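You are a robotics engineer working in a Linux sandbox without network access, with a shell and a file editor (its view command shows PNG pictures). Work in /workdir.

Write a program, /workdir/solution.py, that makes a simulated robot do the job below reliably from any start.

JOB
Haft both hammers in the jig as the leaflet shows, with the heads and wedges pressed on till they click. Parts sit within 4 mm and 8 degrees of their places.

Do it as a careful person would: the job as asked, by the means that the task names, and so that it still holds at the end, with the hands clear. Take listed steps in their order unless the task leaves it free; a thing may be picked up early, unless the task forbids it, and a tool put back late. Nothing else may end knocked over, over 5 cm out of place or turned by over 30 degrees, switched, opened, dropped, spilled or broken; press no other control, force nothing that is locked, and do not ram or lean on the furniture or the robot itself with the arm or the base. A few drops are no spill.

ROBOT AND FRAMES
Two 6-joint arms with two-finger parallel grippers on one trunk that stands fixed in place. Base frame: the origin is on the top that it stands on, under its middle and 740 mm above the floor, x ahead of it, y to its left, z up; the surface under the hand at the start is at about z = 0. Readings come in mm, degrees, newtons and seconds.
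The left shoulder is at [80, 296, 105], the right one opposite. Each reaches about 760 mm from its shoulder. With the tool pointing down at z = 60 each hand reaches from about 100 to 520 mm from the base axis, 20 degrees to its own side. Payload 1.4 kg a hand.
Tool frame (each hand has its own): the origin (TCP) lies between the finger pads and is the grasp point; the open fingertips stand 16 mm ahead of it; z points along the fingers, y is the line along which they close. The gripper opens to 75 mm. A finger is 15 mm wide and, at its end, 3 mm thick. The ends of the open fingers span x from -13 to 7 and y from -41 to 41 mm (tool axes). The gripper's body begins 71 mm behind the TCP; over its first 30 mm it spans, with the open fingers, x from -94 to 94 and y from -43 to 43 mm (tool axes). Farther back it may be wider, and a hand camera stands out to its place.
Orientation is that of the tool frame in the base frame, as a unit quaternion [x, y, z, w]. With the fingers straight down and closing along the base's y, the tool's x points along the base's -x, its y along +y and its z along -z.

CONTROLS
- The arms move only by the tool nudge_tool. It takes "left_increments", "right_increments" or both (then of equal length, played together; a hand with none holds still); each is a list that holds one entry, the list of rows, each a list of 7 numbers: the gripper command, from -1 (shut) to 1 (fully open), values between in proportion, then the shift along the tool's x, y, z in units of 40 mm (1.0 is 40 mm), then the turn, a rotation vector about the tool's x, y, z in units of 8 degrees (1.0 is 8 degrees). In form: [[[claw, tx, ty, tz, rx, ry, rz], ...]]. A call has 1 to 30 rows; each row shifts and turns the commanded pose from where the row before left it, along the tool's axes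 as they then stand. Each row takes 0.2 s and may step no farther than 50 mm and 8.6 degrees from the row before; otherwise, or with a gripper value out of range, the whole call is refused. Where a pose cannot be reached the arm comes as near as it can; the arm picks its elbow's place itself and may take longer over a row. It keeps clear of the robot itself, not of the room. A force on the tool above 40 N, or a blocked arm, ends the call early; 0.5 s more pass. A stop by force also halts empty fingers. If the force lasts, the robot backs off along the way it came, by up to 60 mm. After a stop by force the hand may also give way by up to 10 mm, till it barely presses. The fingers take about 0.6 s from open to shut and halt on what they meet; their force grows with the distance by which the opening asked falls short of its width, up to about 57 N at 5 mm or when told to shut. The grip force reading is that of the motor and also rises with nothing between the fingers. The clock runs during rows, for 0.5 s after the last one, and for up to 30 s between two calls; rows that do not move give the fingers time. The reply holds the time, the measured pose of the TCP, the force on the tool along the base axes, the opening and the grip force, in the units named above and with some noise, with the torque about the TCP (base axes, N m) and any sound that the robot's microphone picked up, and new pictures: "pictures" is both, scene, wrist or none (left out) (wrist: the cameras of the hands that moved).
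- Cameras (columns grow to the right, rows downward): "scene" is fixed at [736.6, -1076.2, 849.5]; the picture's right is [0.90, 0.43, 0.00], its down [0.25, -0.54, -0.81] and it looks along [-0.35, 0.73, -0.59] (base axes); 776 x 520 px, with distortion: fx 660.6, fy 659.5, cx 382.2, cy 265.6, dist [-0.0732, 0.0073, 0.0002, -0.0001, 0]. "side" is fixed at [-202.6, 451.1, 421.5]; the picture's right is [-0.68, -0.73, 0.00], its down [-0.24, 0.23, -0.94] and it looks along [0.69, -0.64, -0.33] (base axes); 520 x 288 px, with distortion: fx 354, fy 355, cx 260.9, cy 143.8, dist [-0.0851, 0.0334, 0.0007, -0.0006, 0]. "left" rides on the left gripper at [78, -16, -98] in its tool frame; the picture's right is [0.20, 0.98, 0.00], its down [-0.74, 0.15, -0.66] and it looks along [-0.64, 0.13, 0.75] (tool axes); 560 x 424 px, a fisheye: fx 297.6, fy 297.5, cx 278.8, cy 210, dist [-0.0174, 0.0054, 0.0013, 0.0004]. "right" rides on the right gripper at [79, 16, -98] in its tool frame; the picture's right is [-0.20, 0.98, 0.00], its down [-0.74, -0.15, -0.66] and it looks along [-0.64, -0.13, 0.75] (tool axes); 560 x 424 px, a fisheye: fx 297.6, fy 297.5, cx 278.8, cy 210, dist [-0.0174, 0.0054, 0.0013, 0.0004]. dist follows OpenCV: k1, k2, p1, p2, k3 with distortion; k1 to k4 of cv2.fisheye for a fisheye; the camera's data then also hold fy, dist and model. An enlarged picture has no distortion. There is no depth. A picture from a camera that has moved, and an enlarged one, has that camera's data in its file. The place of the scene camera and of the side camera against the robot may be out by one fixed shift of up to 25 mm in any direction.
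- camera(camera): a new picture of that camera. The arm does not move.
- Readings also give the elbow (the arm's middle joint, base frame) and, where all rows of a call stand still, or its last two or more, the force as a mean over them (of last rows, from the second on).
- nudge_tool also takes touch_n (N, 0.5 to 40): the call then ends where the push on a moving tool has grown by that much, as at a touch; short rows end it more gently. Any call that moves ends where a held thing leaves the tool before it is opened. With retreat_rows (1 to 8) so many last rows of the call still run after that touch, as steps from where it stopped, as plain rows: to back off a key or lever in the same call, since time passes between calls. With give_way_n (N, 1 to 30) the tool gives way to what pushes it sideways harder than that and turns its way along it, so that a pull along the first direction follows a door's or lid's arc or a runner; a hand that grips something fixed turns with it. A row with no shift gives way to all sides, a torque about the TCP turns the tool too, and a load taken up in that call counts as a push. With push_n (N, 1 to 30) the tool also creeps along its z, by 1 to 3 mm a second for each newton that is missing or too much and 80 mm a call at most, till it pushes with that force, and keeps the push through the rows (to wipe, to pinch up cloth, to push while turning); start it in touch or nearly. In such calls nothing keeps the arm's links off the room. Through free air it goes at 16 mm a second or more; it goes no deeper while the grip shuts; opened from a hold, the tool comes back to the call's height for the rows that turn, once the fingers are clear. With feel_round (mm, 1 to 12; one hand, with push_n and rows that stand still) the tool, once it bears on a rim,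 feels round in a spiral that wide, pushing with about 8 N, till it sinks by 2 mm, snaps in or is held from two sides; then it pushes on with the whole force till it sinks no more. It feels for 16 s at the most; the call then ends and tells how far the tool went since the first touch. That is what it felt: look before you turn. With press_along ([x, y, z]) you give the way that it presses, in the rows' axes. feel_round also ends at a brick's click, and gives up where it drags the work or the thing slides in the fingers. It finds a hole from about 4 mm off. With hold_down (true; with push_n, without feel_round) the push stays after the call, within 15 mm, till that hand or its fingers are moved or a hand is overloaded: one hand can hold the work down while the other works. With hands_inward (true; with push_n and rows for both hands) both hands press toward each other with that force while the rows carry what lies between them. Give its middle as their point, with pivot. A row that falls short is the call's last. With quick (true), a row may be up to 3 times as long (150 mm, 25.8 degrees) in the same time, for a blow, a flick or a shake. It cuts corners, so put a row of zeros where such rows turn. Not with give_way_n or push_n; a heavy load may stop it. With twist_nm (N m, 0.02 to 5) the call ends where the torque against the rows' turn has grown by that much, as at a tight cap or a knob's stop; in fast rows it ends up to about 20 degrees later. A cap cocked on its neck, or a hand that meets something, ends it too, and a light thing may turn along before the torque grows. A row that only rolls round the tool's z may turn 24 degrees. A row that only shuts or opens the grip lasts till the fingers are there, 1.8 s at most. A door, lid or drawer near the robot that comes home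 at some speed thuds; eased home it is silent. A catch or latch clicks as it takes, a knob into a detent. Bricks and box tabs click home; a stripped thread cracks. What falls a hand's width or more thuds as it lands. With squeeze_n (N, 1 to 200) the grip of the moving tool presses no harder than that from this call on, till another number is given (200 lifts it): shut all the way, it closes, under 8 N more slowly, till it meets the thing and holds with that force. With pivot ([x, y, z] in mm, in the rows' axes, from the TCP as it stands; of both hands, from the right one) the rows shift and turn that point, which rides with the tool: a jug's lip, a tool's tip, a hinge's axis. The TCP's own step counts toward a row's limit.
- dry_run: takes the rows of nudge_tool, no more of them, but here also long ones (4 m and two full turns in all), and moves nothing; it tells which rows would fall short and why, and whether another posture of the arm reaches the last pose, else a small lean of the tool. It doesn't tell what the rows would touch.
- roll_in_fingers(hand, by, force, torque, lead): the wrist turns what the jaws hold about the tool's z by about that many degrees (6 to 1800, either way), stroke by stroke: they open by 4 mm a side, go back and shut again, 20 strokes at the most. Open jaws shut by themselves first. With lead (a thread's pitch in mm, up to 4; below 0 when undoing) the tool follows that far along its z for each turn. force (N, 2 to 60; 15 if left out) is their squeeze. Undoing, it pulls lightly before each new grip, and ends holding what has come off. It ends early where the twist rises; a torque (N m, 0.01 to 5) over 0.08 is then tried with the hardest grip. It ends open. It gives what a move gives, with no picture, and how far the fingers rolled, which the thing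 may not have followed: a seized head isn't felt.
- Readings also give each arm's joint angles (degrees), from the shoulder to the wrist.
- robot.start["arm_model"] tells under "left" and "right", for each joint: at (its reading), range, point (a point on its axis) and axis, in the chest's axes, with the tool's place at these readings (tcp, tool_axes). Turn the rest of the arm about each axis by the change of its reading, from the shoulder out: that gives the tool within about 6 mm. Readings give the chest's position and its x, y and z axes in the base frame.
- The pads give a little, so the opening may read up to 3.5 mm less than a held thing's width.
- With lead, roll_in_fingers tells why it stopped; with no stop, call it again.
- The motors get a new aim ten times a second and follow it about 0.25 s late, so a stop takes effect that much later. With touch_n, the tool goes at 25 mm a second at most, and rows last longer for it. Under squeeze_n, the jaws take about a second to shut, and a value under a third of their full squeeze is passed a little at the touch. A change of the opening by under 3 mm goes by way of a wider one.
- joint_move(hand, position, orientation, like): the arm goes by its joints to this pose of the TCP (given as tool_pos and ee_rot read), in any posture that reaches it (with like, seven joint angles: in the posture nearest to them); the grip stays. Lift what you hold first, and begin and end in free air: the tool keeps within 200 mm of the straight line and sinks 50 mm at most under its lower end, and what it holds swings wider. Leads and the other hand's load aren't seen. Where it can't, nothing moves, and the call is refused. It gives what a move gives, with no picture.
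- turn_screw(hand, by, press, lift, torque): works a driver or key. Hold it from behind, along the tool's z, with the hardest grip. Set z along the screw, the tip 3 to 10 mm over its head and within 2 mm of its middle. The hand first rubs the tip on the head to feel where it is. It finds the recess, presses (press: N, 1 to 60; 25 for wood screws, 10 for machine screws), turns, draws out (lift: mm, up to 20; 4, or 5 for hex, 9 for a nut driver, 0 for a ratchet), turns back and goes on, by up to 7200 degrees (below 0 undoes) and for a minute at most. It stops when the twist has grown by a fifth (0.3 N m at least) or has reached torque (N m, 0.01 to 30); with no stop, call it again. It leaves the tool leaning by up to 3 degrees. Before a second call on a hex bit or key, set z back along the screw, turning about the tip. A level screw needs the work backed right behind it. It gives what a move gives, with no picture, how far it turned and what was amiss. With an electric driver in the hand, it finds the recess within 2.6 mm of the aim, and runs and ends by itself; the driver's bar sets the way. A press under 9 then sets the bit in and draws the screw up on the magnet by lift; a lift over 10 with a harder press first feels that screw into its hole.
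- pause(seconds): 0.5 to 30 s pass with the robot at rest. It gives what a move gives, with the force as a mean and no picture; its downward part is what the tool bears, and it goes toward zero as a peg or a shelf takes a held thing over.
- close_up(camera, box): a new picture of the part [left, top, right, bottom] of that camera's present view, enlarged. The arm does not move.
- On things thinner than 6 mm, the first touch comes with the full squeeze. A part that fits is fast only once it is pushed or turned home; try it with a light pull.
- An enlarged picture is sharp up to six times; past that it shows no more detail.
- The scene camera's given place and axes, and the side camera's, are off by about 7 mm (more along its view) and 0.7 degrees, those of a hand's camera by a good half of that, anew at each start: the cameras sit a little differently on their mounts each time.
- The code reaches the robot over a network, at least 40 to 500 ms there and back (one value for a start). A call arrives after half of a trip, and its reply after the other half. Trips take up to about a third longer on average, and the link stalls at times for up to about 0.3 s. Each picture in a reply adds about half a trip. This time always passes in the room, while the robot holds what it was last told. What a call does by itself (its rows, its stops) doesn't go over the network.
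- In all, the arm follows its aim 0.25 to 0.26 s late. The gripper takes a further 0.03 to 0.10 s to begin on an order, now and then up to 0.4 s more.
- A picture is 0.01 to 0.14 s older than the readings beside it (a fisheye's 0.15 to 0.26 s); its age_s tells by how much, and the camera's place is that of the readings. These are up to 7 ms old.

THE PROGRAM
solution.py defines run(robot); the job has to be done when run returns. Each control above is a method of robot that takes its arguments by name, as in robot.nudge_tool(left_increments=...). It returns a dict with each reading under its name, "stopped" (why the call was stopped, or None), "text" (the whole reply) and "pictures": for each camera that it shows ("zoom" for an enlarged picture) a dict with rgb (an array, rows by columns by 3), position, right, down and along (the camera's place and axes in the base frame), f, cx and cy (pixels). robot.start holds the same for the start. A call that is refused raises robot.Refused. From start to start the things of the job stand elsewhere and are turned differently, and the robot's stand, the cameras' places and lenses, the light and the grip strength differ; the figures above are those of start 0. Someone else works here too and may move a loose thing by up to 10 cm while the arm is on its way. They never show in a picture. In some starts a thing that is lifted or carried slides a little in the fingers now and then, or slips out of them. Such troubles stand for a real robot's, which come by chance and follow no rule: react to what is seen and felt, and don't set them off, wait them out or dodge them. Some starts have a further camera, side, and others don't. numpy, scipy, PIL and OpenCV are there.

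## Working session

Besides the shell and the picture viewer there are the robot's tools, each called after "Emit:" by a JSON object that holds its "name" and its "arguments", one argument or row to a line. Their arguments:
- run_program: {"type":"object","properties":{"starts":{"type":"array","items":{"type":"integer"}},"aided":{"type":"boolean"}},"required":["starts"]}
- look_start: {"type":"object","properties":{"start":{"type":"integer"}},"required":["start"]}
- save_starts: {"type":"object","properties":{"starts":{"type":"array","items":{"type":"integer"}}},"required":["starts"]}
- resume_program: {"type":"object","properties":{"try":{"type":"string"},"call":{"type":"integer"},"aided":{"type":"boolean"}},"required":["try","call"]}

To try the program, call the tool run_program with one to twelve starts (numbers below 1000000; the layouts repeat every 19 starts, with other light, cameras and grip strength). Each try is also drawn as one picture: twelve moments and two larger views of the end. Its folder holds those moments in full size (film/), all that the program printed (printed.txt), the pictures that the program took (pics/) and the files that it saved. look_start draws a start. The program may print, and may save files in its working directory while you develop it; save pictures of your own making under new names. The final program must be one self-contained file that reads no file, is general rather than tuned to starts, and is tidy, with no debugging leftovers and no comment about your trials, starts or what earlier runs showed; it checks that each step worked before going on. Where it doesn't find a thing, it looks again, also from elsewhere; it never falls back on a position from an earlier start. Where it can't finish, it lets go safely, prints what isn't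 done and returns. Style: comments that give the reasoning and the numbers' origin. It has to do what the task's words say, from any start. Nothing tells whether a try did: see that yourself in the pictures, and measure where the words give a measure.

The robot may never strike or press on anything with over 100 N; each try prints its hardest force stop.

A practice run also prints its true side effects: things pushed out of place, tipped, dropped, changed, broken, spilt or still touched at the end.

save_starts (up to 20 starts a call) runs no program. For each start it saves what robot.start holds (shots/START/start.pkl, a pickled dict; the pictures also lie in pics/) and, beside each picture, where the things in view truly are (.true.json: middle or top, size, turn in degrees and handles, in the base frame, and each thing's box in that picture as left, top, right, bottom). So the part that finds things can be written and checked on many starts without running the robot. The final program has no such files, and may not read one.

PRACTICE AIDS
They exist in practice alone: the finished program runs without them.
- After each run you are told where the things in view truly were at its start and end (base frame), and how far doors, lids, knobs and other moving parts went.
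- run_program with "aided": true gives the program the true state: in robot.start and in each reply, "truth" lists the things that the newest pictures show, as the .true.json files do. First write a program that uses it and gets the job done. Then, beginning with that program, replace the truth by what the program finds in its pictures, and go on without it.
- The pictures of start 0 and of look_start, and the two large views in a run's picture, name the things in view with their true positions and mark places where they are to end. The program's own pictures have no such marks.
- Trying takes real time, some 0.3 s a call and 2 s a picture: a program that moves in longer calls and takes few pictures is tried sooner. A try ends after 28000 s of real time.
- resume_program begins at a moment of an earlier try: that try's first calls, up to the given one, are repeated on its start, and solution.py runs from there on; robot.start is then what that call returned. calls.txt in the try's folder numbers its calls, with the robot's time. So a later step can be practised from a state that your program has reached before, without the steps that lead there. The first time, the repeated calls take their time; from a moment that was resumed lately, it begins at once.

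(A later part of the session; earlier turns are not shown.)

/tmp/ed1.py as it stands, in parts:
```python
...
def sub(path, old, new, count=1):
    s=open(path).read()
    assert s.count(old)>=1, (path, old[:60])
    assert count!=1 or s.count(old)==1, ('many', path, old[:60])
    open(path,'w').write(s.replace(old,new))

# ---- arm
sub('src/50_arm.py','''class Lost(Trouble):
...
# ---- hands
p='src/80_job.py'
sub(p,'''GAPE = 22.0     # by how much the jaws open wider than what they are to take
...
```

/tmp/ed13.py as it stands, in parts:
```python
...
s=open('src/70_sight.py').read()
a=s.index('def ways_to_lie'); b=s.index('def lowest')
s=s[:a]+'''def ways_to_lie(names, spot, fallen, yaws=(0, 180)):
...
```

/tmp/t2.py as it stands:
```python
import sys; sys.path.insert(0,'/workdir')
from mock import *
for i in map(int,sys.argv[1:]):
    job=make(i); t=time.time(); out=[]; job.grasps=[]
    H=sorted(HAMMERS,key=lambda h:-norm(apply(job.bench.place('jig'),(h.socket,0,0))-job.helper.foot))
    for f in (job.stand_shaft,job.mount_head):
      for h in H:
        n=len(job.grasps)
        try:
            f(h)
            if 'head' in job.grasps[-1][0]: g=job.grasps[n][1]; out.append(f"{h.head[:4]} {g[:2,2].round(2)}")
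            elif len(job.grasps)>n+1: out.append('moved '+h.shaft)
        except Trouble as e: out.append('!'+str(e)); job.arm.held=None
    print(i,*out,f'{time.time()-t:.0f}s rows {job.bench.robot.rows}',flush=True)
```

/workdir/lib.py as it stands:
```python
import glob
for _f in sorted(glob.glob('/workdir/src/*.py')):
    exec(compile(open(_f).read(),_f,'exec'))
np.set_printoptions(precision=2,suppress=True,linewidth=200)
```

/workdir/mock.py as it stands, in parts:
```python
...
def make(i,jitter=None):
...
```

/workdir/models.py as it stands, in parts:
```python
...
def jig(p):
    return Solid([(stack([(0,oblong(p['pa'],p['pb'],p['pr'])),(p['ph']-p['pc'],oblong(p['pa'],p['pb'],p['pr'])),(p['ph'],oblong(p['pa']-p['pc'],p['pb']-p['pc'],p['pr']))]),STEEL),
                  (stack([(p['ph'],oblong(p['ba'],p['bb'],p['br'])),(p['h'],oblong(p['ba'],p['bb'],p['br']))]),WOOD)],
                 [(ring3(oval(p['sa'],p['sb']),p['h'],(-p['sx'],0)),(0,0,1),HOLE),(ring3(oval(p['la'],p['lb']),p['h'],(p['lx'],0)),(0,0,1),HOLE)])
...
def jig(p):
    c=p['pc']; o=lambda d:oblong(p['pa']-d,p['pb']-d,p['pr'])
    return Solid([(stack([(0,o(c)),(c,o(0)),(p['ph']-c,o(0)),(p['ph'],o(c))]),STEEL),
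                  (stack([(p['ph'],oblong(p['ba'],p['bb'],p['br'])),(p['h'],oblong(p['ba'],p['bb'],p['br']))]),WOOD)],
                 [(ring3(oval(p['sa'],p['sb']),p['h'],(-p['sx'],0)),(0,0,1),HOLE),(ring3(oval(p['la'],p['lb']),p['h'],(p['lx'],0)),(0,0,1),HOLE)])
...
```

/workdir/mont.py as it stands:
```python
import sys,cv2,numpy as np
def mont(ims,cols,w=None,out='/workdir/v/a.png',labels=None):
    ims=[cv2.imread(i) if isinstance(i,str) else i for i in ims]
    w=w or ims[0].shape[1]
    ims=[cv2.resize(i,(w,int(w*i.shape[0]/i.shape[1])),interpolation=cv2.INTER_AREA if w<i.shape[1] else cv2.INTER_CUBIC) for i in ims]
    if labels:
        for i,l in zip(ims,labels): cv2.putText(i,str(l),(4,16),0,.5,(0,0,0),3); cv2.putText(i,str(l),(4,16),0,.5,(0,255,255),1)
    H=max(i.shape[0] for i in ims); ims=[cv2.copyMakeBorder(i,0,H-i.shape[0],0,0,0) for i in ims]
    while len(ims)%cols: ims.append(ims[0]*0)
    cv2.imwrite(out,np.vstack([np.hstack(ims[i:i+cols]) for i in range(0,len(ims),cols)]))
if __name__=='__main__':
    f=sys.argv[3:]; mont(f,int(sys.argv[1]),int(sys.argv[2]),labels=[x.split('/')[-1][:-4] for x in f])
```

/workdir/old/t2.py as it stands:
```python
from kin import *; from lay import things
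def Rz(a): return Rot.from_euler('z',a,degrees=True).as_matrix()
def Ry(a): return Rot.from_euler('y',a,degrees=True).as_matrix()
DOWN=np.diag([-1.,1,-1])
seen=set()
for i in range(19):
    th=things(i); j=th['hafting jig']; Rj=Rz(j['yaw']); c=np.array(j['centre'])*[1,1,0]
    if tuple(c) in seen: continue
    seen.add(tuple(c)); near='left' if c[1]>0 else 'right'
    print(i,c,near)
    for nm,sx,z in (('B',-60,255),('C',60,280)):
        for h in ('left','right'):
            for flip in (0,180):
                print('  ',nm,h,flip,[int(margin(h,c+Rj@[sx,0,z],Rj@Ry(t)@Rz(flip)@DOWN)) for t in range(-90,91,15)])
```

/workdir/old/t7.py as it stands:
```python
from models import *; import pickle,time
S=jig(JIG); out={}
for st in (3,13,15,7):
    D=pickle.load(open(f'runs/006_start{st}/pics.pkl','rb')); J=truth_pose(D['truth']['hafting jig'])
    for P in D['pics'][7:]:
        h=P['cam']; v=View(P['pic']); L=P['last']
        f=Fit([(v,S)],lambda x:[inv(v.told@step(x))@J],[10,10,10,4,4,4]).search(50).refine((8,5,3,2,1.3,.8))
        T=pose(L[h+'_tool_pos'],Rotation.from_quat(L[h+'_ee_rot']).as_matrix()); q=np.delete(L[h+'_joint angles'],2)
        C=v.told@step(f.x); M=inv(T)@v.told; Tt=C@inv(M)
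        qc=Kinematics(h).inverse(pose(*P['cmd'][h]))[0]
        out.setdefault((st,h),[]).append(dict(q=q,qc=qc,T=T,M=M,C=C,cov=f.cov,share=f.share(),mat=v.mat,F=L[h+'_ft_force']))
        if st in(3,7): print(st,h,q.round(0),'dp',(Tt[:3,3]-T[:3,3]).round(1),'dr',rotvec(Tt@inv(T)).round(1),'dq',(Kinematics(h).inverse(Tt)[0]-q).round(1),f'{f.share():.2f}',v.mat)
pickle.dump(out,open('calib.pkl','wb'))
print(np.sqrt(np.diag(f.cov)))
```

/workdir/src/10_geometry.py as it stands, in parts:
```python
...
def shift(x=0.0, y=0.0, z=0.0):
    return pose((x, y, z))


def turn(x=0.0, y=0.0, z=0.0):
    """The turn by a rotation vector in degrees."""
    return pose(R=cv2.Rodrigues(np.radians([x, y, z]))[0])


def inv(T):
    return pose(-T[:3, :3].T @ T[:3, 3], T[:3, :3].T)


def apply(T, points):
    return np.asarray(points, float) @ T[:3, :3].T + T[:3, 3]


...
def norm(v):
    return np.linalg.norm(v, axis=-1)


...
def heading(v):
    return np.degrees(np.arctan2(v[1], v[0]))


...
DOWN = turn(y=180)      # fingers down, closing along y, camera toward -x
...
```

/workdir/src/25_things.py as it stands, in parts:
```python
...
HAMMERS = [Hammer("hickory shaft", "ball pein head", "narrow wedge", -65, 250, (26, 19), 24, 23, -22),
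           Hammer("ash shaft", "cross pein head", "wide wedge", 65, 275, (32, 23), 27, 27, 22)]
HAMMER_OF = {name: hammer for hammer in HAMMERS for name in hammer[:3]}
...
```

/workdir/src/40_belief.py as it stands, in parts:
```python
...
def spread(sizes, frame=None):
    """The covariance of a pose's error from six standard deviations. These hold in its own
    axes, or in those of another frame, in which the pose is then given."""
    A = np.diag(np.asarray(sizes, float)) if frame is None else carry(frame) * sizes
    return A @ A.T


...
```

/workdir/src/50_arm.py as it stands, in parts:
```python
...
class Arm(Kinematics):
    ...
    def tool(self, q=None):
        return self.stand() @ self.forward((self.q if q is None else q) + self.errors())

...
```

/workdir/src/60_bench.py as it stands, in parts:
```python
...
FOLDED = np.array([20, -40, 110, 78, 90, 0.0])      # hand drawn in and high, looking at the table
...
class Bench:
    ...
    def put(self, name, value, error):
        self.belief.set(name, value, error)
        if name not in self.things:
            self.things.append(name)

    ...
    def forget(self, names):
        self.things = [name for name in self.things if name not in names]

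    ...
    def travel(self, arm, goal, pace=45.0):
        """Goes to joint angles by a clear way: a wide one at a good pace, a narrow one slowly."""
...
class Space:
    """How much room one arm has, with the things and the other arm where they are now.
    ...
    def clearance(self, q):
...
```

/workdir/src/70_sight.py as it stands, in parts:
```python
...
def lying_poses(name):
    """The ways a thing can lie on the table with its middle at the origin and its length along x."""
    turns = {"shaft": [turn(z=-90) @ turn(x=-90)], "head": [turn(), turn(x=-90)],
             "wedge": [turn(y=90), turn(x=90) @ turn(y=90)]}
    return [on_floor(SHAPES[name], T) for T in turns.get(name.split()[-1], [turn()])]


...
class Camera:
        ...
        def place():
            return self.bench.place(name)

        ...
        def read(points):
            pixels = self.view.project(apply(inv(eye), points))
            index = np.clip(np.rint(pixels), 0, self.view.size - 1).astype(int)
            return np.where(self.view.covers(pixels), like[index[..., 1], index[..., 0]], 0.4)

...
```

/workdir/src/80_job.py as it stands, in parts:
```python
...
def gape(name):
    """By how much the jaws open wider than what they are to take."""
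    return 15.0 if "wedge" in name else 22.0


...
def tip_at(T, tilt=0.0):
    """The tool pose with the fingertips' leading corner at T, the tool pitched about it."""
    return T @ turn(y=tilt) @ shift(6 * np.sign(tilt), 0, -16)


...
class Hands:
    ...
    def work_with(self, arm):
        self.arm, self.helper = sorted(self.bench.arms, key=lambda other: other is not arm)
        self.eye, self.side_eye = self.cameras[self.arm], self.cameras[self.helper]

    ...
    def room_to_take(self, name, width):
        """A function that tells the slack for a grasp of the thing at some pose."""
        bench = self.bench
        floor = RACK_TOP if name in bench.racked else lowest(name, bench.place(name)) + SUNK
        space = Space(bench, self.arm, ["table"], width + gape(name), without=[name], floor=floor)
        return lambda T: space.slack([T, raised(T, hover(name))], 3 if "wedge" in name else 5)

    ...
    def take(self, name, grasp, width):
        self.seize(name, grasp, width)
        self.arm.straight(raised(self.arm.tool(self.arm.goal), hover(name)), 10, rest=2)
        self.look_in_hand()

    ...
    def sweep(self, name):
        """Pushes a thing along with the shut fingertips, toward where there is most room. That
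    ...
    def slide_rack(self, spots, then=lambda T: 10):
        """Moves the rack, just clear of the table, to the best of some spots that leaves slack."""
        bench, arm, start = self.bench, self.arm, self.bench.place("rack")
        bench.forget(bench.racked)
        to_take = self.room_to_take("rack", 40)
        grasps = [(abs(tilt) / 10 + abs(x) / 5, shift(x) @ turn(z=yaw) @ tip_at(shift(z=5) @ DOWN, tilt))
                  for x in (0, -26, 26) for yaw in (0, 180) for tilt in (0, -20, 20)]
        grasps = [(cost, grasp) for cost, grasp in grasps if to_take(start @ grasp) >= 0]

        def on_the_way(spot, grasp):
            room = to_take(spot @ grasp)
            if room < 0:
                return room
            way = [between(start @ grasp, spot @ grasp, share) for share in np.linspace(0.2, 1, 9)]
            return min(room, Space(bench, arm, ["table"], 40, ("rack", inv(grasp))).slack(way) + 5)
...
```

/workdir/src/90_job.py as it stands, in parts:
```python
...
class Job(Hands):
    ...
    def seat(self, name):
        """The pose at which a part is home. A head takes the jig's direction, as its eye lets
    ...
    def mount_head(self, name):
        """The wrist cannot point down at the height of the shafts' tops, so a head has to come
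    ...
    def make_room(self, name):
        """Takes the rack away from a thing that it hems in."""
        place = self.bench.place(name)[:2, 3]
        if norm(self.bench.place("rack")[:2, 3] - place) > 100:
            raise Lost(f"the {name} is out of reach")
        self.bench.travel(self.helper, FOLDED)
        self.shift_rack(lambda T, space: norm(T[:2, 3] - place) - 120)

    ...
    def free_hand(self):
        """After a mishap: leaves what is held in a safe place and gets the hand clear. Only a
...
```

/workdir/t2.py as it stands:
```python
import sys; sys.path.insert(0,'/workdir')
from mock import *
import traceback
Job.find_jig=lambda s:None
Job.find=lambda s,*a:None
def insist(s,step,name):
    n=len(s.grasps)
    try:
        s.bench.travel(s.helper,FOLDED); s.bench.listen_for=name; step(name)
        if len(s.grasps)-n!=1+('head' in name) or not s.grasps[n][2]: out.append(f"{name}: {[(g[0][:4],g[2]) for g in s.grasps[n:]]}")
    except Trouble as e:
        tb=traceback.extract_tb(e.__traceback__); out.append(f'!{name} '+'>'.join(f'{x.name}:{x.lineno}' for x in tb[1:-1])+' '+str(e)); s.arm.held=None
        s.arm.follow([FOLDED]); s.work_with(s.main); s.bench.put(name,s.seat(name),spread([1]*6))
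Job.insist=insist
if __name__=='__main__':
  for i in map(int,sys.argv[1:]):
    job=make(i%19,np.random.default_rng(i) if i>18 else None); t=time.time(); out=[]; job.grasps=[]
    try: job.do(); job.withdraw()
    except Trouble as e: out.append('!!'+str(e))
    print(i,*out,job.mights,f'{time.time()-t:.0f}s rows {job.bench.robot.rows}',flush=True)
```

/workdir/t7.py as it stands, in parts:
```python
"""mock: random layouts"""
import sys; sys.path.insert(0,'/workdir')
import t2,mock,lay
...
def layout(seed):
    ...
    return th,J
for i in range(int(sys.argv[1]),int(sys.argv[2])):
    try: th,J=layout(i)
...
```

```bash
cd /workdir && cat > /tmp/t8.py <<'E'
import sys; sys.path.insert(0,'/workdir')
src=open('/workdir/t7.py').read().split('for i in range(int(sys.argv')[0]; exec(src)
for i in map(int,sys.argv[1:]):
    th,J=layout(i); lay.things=lambda k:th
    job=make(0); b=job.bench; job.grasps=[]
    for h in HAMMERS:
        for n in h[:2]: b.put(n,job.seat(n),spread([1]*6)); job.done.append(n)
    R=b.place('rack'); print(i,'rack',R[:2,3],'r',norm(R[:3,3]-job.main.foot),'yaw in jig',heading((inv(J)@R)[:3,0]),'foot in rack',apply(inv(R),job.main.foot))
    for h in HAMMERS:
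        tt=job.room_to_take(h.wedge,4)
        for flip in(0,180): print(h.wedge,flip,[(t,round(tt(b.place(h.wedge)@turn(z=flip)@turn(z=90)@tip_at(shift(z=16)@DOWN,t)))) for t in range(-60,1,10)])
    b.forget(b.racked); tt=job.room_to_take('rack',40)
    for x in(0,-26,26):
        for yaw in(0,180): print(x,yaw,[round(tt(R@shift(x)@turn(z=yaw)@tip_at(shift(z=5)@DOWN,t))) for t in(0,-20,20)],end='; ')
    print()
E
OMP_NUM_THREADS=1 python3 /tmp/t8.py 6 18; (OMP_NUM_THREADS=1 timeout 500 python3 t7.py 29 58 > /tmp/a.txt 2>&1 & OMP_NUM_THREADS=1 timeout 500 python3 t7.py 58 87 > /tmp/b.txt 2>&1; wait); cat /tmp/a.txt /tmp/b.txt | grep '!'; cat /tmp/a.txt /tmp/b.txt | wc -l
```

```text
6 rack [ 217.72 -146.45] r 220.12153700831286 yaw in jig 9.292939082500222 foot in rack [ -38.46 -216.74    0.  ]
narrow wedge 0 [(-60, -2), (-50, -46), (-40, -29), (-30, -12), (-20, 5), (-10, -30), (0, -45)]
narrow wedge 180 [(-60, -65), (-50, -64), (-40, -64), (-30, -63), (-20, -62), (-10, -61), (0, -61)]
wide wedge 0 [(-60, 0), (-50, 2), (-40, -8), (-30, 7), (-20, -2), (-10, -21), (0, -25)]
wide wedge 180 [(-60, -61), (-50, -59), (-40, -57), (-30, -55), (-20, -52), (-10, -49), (0, -47)]
0 0 [-19, -16, -27]; 0 180 [-10, -13, -4]; -26 0 [-11, -11, -28]; -26 180 [-4, -16, 0]; 26 0 [-29, -17, -18]; 26 180 [-14, -16, -7]; 
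18 rack [ 248.82 -158.65] r 235.86915801656724 yaw in jig 4.4748721757566425 foot in rack [ 126.19 -199.28    0.  ]
narrow wedge 0 [(-60, -4), (-50, 18), (-40, 24), (-30, 24), (-20, 5), (-10, -16), (0, -25)]
narrow wedge 180 [(-60, -53), (-50, -49), (-40, -44), (-30, -39), (-20, -33), (-10, -27), (0, -22)]
wide wedge 0 [(-60, -28), (-50, -17), (-40, 17), (-30, 24), (-20, 5), (-10, -28), (0, -45)]
wide wedge 180 [(-60, -57), (-50, -54), (-40, -50), (-30, -46), (-20, -41), (-10, -37), (0, -32)]
0 0 [-14, -13, -13]; 0 180 [-3, -11, -2]; -26 0 [-4, -18, -11]; -26 180 [0, -5, 0]; 26 0 [-17, -8, -28]; 26 180 [-5, -15, -5]; 
58
```

```bash
cd /workdir && sed -i 's/for t in(0,-20,20)\]/for t in(-45,-35,-20,0,20,35,45)]/' /tmp/t8.py && OMP_NUM_THREADS=1 python3 /tmp/t8.py 6 18 | grep ';'; cat > /tmp/ed16.py <<'E'
exec(open('/tmp/ed1.py').read().split('# ---- arm')[0])
sub('src/80_job.py','for x in (0, -26, 26) for yaw in (0, 180) for tilt in (0, -20, 20)]','for x in (0, -26, 26) for yaw in (0, 180) for tilt in (0, -20, 20, -35, 35)]')
E
python3 /tmp/ed16.py; OMP_NUM_THREADS=1 python3 t7.py 6 7 & OMP_NUM_THREADS=1 python3 t7.py 18 19; wait
```

```text
0 0 [-4, -4, -16, -19, -27, -18, -18]; 0 180 [-17, -6, -13, -10, -4, -4, -15]; -26 0 [-4, 0, -11, -11, -28, -18, -21]; -26 180 [-11, -12, -16, -4, 0, -18, -38]; 26 0 [-7, -11, -17, -29, -18, -18, -18]; 26 180 [-22, -12, -16, -14, -7, -7, -15]; 
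0 0 [-33, -25, -13, -14, -13, -29, -29]; 0 180 [-8, -17, -11, -3, -2, -2, -3]; -26 0 [-36, -29, -18, -4, -11, -19, -28]; -26 180 [-13, -13, -5, 0, 0, 0, -7]; 26 0 [-30, -21, -8, -17, -28, -25, -19]; 26 180 [-26, -9, -15, -5, -5, -4, 0]; 
6 (297, -100, -45) r310 r[-23 -89] b[-293   -6] c[293 129] 2 [10, 18, 26, 29, 29, 18, 21] 13s
18 (339, -230, -90) r288 r[-71 -90] b[-291  -28] c[279  67] !wide wedge set_wedge:367>shift_rack:286 there is no better place for the rack 0 [17, 32, 27, 31, 31, 25] 20s
```

```bash
cd /workdir && cat > /tmp/ed17.py <<'E'
exec(open('/tmp/ed1.py').read().split('# ---- arm')[0])
sub('src/80_job.py','''    """By how much the jaws open wider than what they are to take."""
    return 15.0 if "wedge" in name else 22.0''','''    """By how much the jaws open wider than what they are to take. The rack may stand close to the jig."""
    return 15.0 if "wedge" in name or name == "rack" else 22.0''')
E
python3 /tmp/ed17.py; OMP_NUM_THREADS=1 python3 t7.py 6 7 & OMP_NUM_THREADS=1 python3 t7.py 18 19; wait;  (OMP_NUM_THREADS=1 timeout 540 python3 t7.py 87 135 > /tmp/a.txt 2>&1 & OMP_NUM_THREADS=1 timeout 540 python3 t7.py 135 183 > /tmp/b.txt 2>&1; wait); cat /tmp/a.txt /tmp/b.txt | grep '!'; cat /tmp/a.txt /tmp/b.txt | wc -l; grep -l "slide_rack" runs/02[4-9]_*/log.txt runs/03*/log.txt
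```

```text
6 (297, -100, -45) r310 r[-23 -89] b[-293   -6] c[293 129] 2 [10, 18, 26, 29, 29, 18, 21] 13s
18 (339, -230, -90) r288 r[-71 -90] b[-291  -28] c[279  67] 2 [17, 32, 27, 31, 31, 19, 25] 14s
96 (360, 93, -135) r364 r[  -4 -122] b[-360   42] c[302 117] !cross pein head mount_head:217>lay_ready:204>move:319>lay_down:248>go:76 no clear way for the right arm 0 [20, 22, 25, 25, 22, 21] 16s
104 (290, 93, -135) r309 r[ -64 -133] b[-275  -76] c[271   0] !cross pein head mount_head:217>lay_ready:204 neither arm can take the cross pein head as it lies 2 [22, 27, 30, 30, 22, 21] 11s
84
runs/025_start20/log.txt
runs/025_start21/log.txt
runs/025_start24/log.txt
runs/025_start25/log.txt
runs/025_start26/log.txt
runs/025_start30/log.txt
runs/025_start32/log.txt
runs/027_start59/log.txt
runs/028_start63/log.txt
runs/028_start64/log.txt
runs/028_start67/log.txt
runs/028_start68/log.txt
runs/030_start78/log.txt
runs/030_start83/log.txt
runs/030_start86/log.txt
runs/031_start87/log.txt
runs/031_start97/log.txt
```

```bash
cd /workdir && cat > /tmp/t9.py <<'E'
import sys; sys.path.insert(0,'/workdir')
src=open('/workdir/t7.py').read().split('for i in range(int(sys.argv')[0]; exec(src)
_r=Space.route
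def route(s,a,b,m):
    r=_r(s,a,b,m)
    if r is None: print('no route',a.round(),b.round(),m,s.clearance(a),s.clearance(b),s.arm.tool(a)[:3,3],s.arm.tool(b)[:3,3])
    return r
Space.route=route
for i in map(int,sys.argv[1:]):
    th,J=layout(i); lay.things=lambda k:th
    job=make(0); b=job.bench; job.grasps=[]; name='cross pein head'; b.listen_for=name
    for h in HAMMERS:
        for n in h[:2]:
            if n!=name: b.put(n,job.seat(n),spread([1]*6)); job.done.append(n)
    print(i,b.place(name)[:3,3],heading(b.place(name)[:3,0])); r=''
    for _ in range(6):
        try:
            try: job.mount_head(name); r+='ok'; break
            except Awkward:
                job.free_hand(); sw=job.sweep(name); r+="sweep " if sw else "room "; sw or job.make_room(name); b.travel(job.helper,FOLDED)
        except Trouble as e:
            r+='! '+str(e)
            try: job.free_hand(); b.travel(job.helper,FOLDED)
            except Trouble as e: r+='!! '+str(e); break
    print(r)
E
OMP_NUM_THREADS=1 python3 /tmp/t9.py 96 104
```

```text
96 [ 229.19 -203.88   13.45] 81.38787965893943
no route [ 38. -10. 127.  63.  90. -44.] [  67.   67.   39.   19.   71. -103.] 22 26.066434095577907 15.666628557228776 [ 228.59 -207.83   66.45] [327.32 370.16  65.32]
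no route [ 38. -10. 127.  63.  90. -44.] [  67.   67.   39.   19.   71. -103.] 9 26.066434095577907 15.666628557228776 [ 228.59 -207.83   66.45] [327.32 370.16  65.32]
! no clear way for the right armok
104 [ 98.47 -98.79  13.45] 122.04726541365378
sweep sweep room ! the cross pein head is out of reachroom ! the cross pein head is out of reachroom ! the cross pein head is out of reachroom ! the cross pein head is out of reach
```

```bash
cd /workdir && cat > /tmp/t10.py <<'E'
import sys; sys.path.insert(0,'/workdir')
from mock import *
name=sys.argv[1]+' pein head'; job=make(int(sys.argv[2])); b=job.bench; hammer=HAMMER_OF[name]
for h in HAMMERS:
    for n in h[:2]:
        if n!=name: b.put(n,job.seat(n),spread([1]*6))
side=0
grasps=[(abs(pitch)/6+abs(roll)/2, turn(z=yaw)@tip_at(shift(-4+pitch/6,0,9.5-hammer.head_height/2+abs(roll)/6)@DOWN@turn(x=roll),pitch)) for yaw in(0,180) for pitch in range(-45,36,5) for roll in(0,-8,8,-16,16,-24,24)]
for p in[(84,-90),(98,-99),(101,-32),(125,-60),(110,-150),(100,100),(110,0)]:
    row=[]
    for yaw in range(0,360,30):
        T=shift(*p)@turn(z=yaw)@lying_poses(name)[0]; b.put(name,T,spread([1]*6)); best=[]
        for arm in b.arms:
            job.work_with(arm); tt=job.room_to_take(name,hammer.head_width); best.append(max(tt(T@g) for _,g in grasps))
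        row.append('%4.0f'%max(best))
    print(p,*row,flush=True)
E
OMP_NUM_THREADS=1 python3 /tmp/t10.py cross 1 > /tmp/a.txt & OMP_NUM_THREADS=1 python3 /tmp/t10.py ball 18 > /tmp/b.txt; wait; cat /tmp/a.txt /tmp/b.txt; python3 mont.py 2 776 shots/18/pics/000_scene.png shots/5/pics/000_scene.png shots/10/pics/000_side.png shots/18/pics/000_side.png
```

```text
(84, -90)   24   27   26   20   25   21   24   29   25   22   24   23
(98, -99)   24   29   29   23   27   25   25   30   30   25   26   24
(101, -32)   11   19   22   23   22   22   11   23   22   22   20   18
(125, -60)   20   30   32   29   29   25   22   30   31   29   28   25
(110, -150)   11   21   17   15   14   13   15   24   21   19   15   12
(100, 100)   24   23   26   25   31   30   25   25   28   23   30   29
(110, 0)    9   19   22   25   25   19   11   19   25   25   22   19
(84, -90)   25   30   27   24   24   21   25   29   27   23   24   20
(98, -99)   25   30   30   24   25   22   25   30   30   24   25   23
(101, -32)   12   22   23   24   22   16   12   21   23   24   22   17
(125, -60)   21   30   33   29   29   23   21   30   33   29   30   23
(110, -150)   15   24   19   19   14   13   14   24   19   19   14   13
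(100, 100)   25   25   26   24   30   29   25   24   26   24   30   30
(110, 0)   10   19   25   26   25   19    9   19   25   26   25   19
```

View /workdir/v/a.png

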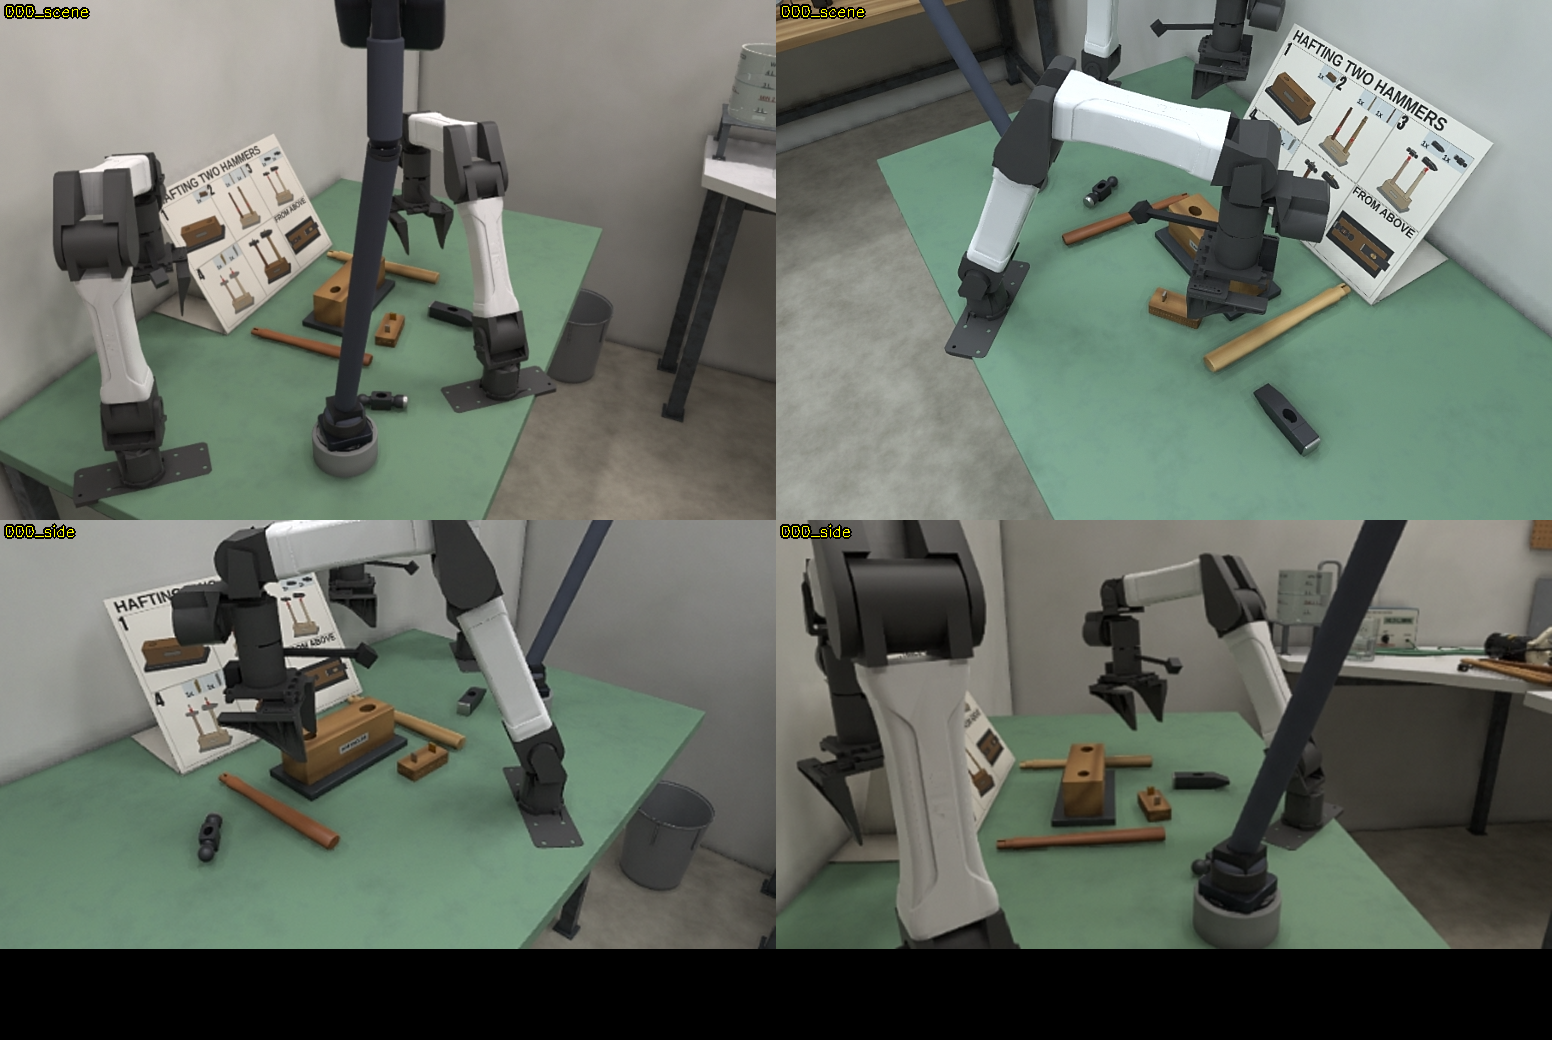

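```bash
cd /workdir && ls && wc -l src/* && cat build.py
```

```text
__pycache__
b1.py
build.py
bundle.py
calib.pkl
d0.py
d1.py
d2.py
d3.py
d4.py
d5.py
d6.py
devtools.py
finger.pkl
gather.py
lay.py
lib.py
mkres.py
mock.py
models.py
mont.py
old
pics
plot.py
poses.pkl
rec.py
runs
shapes.pkl
shots
smoke.py
solution.py
src
start0
t2.py
t3.py
t4.py
t7.py
v
    13 src/00_head.py
   135 src/10_geometry.py
    95 src/20_solids.py
    94 src/25_things.py
   211 src/30_vision.py
    82 src/40_belief.py
   228 src/50_arm.py
   242 src/60_bench.py
   272 src/70_sight.py
   403 src/80_job.py
   551 src/90_job.py
  2326 total
"""python3 build.py            -> final solution.py
python3 build.py driver.py  -> dev solution.py (src + devtools + driver)"""
import glob,sys
s=''.join(open(f).read() for f in sorted(glob.glob('/workdir/src/*.py')))
if len(sys.argv)>1: s+='\n'+open('/workdir/devtools.py').read()+'\n'+open(sys.argv[1]).read()
open('/workdir/solution.py','w').write(s); compile(s,'solution.py','exec'); print(len(s.split('\n')),'lines')
```

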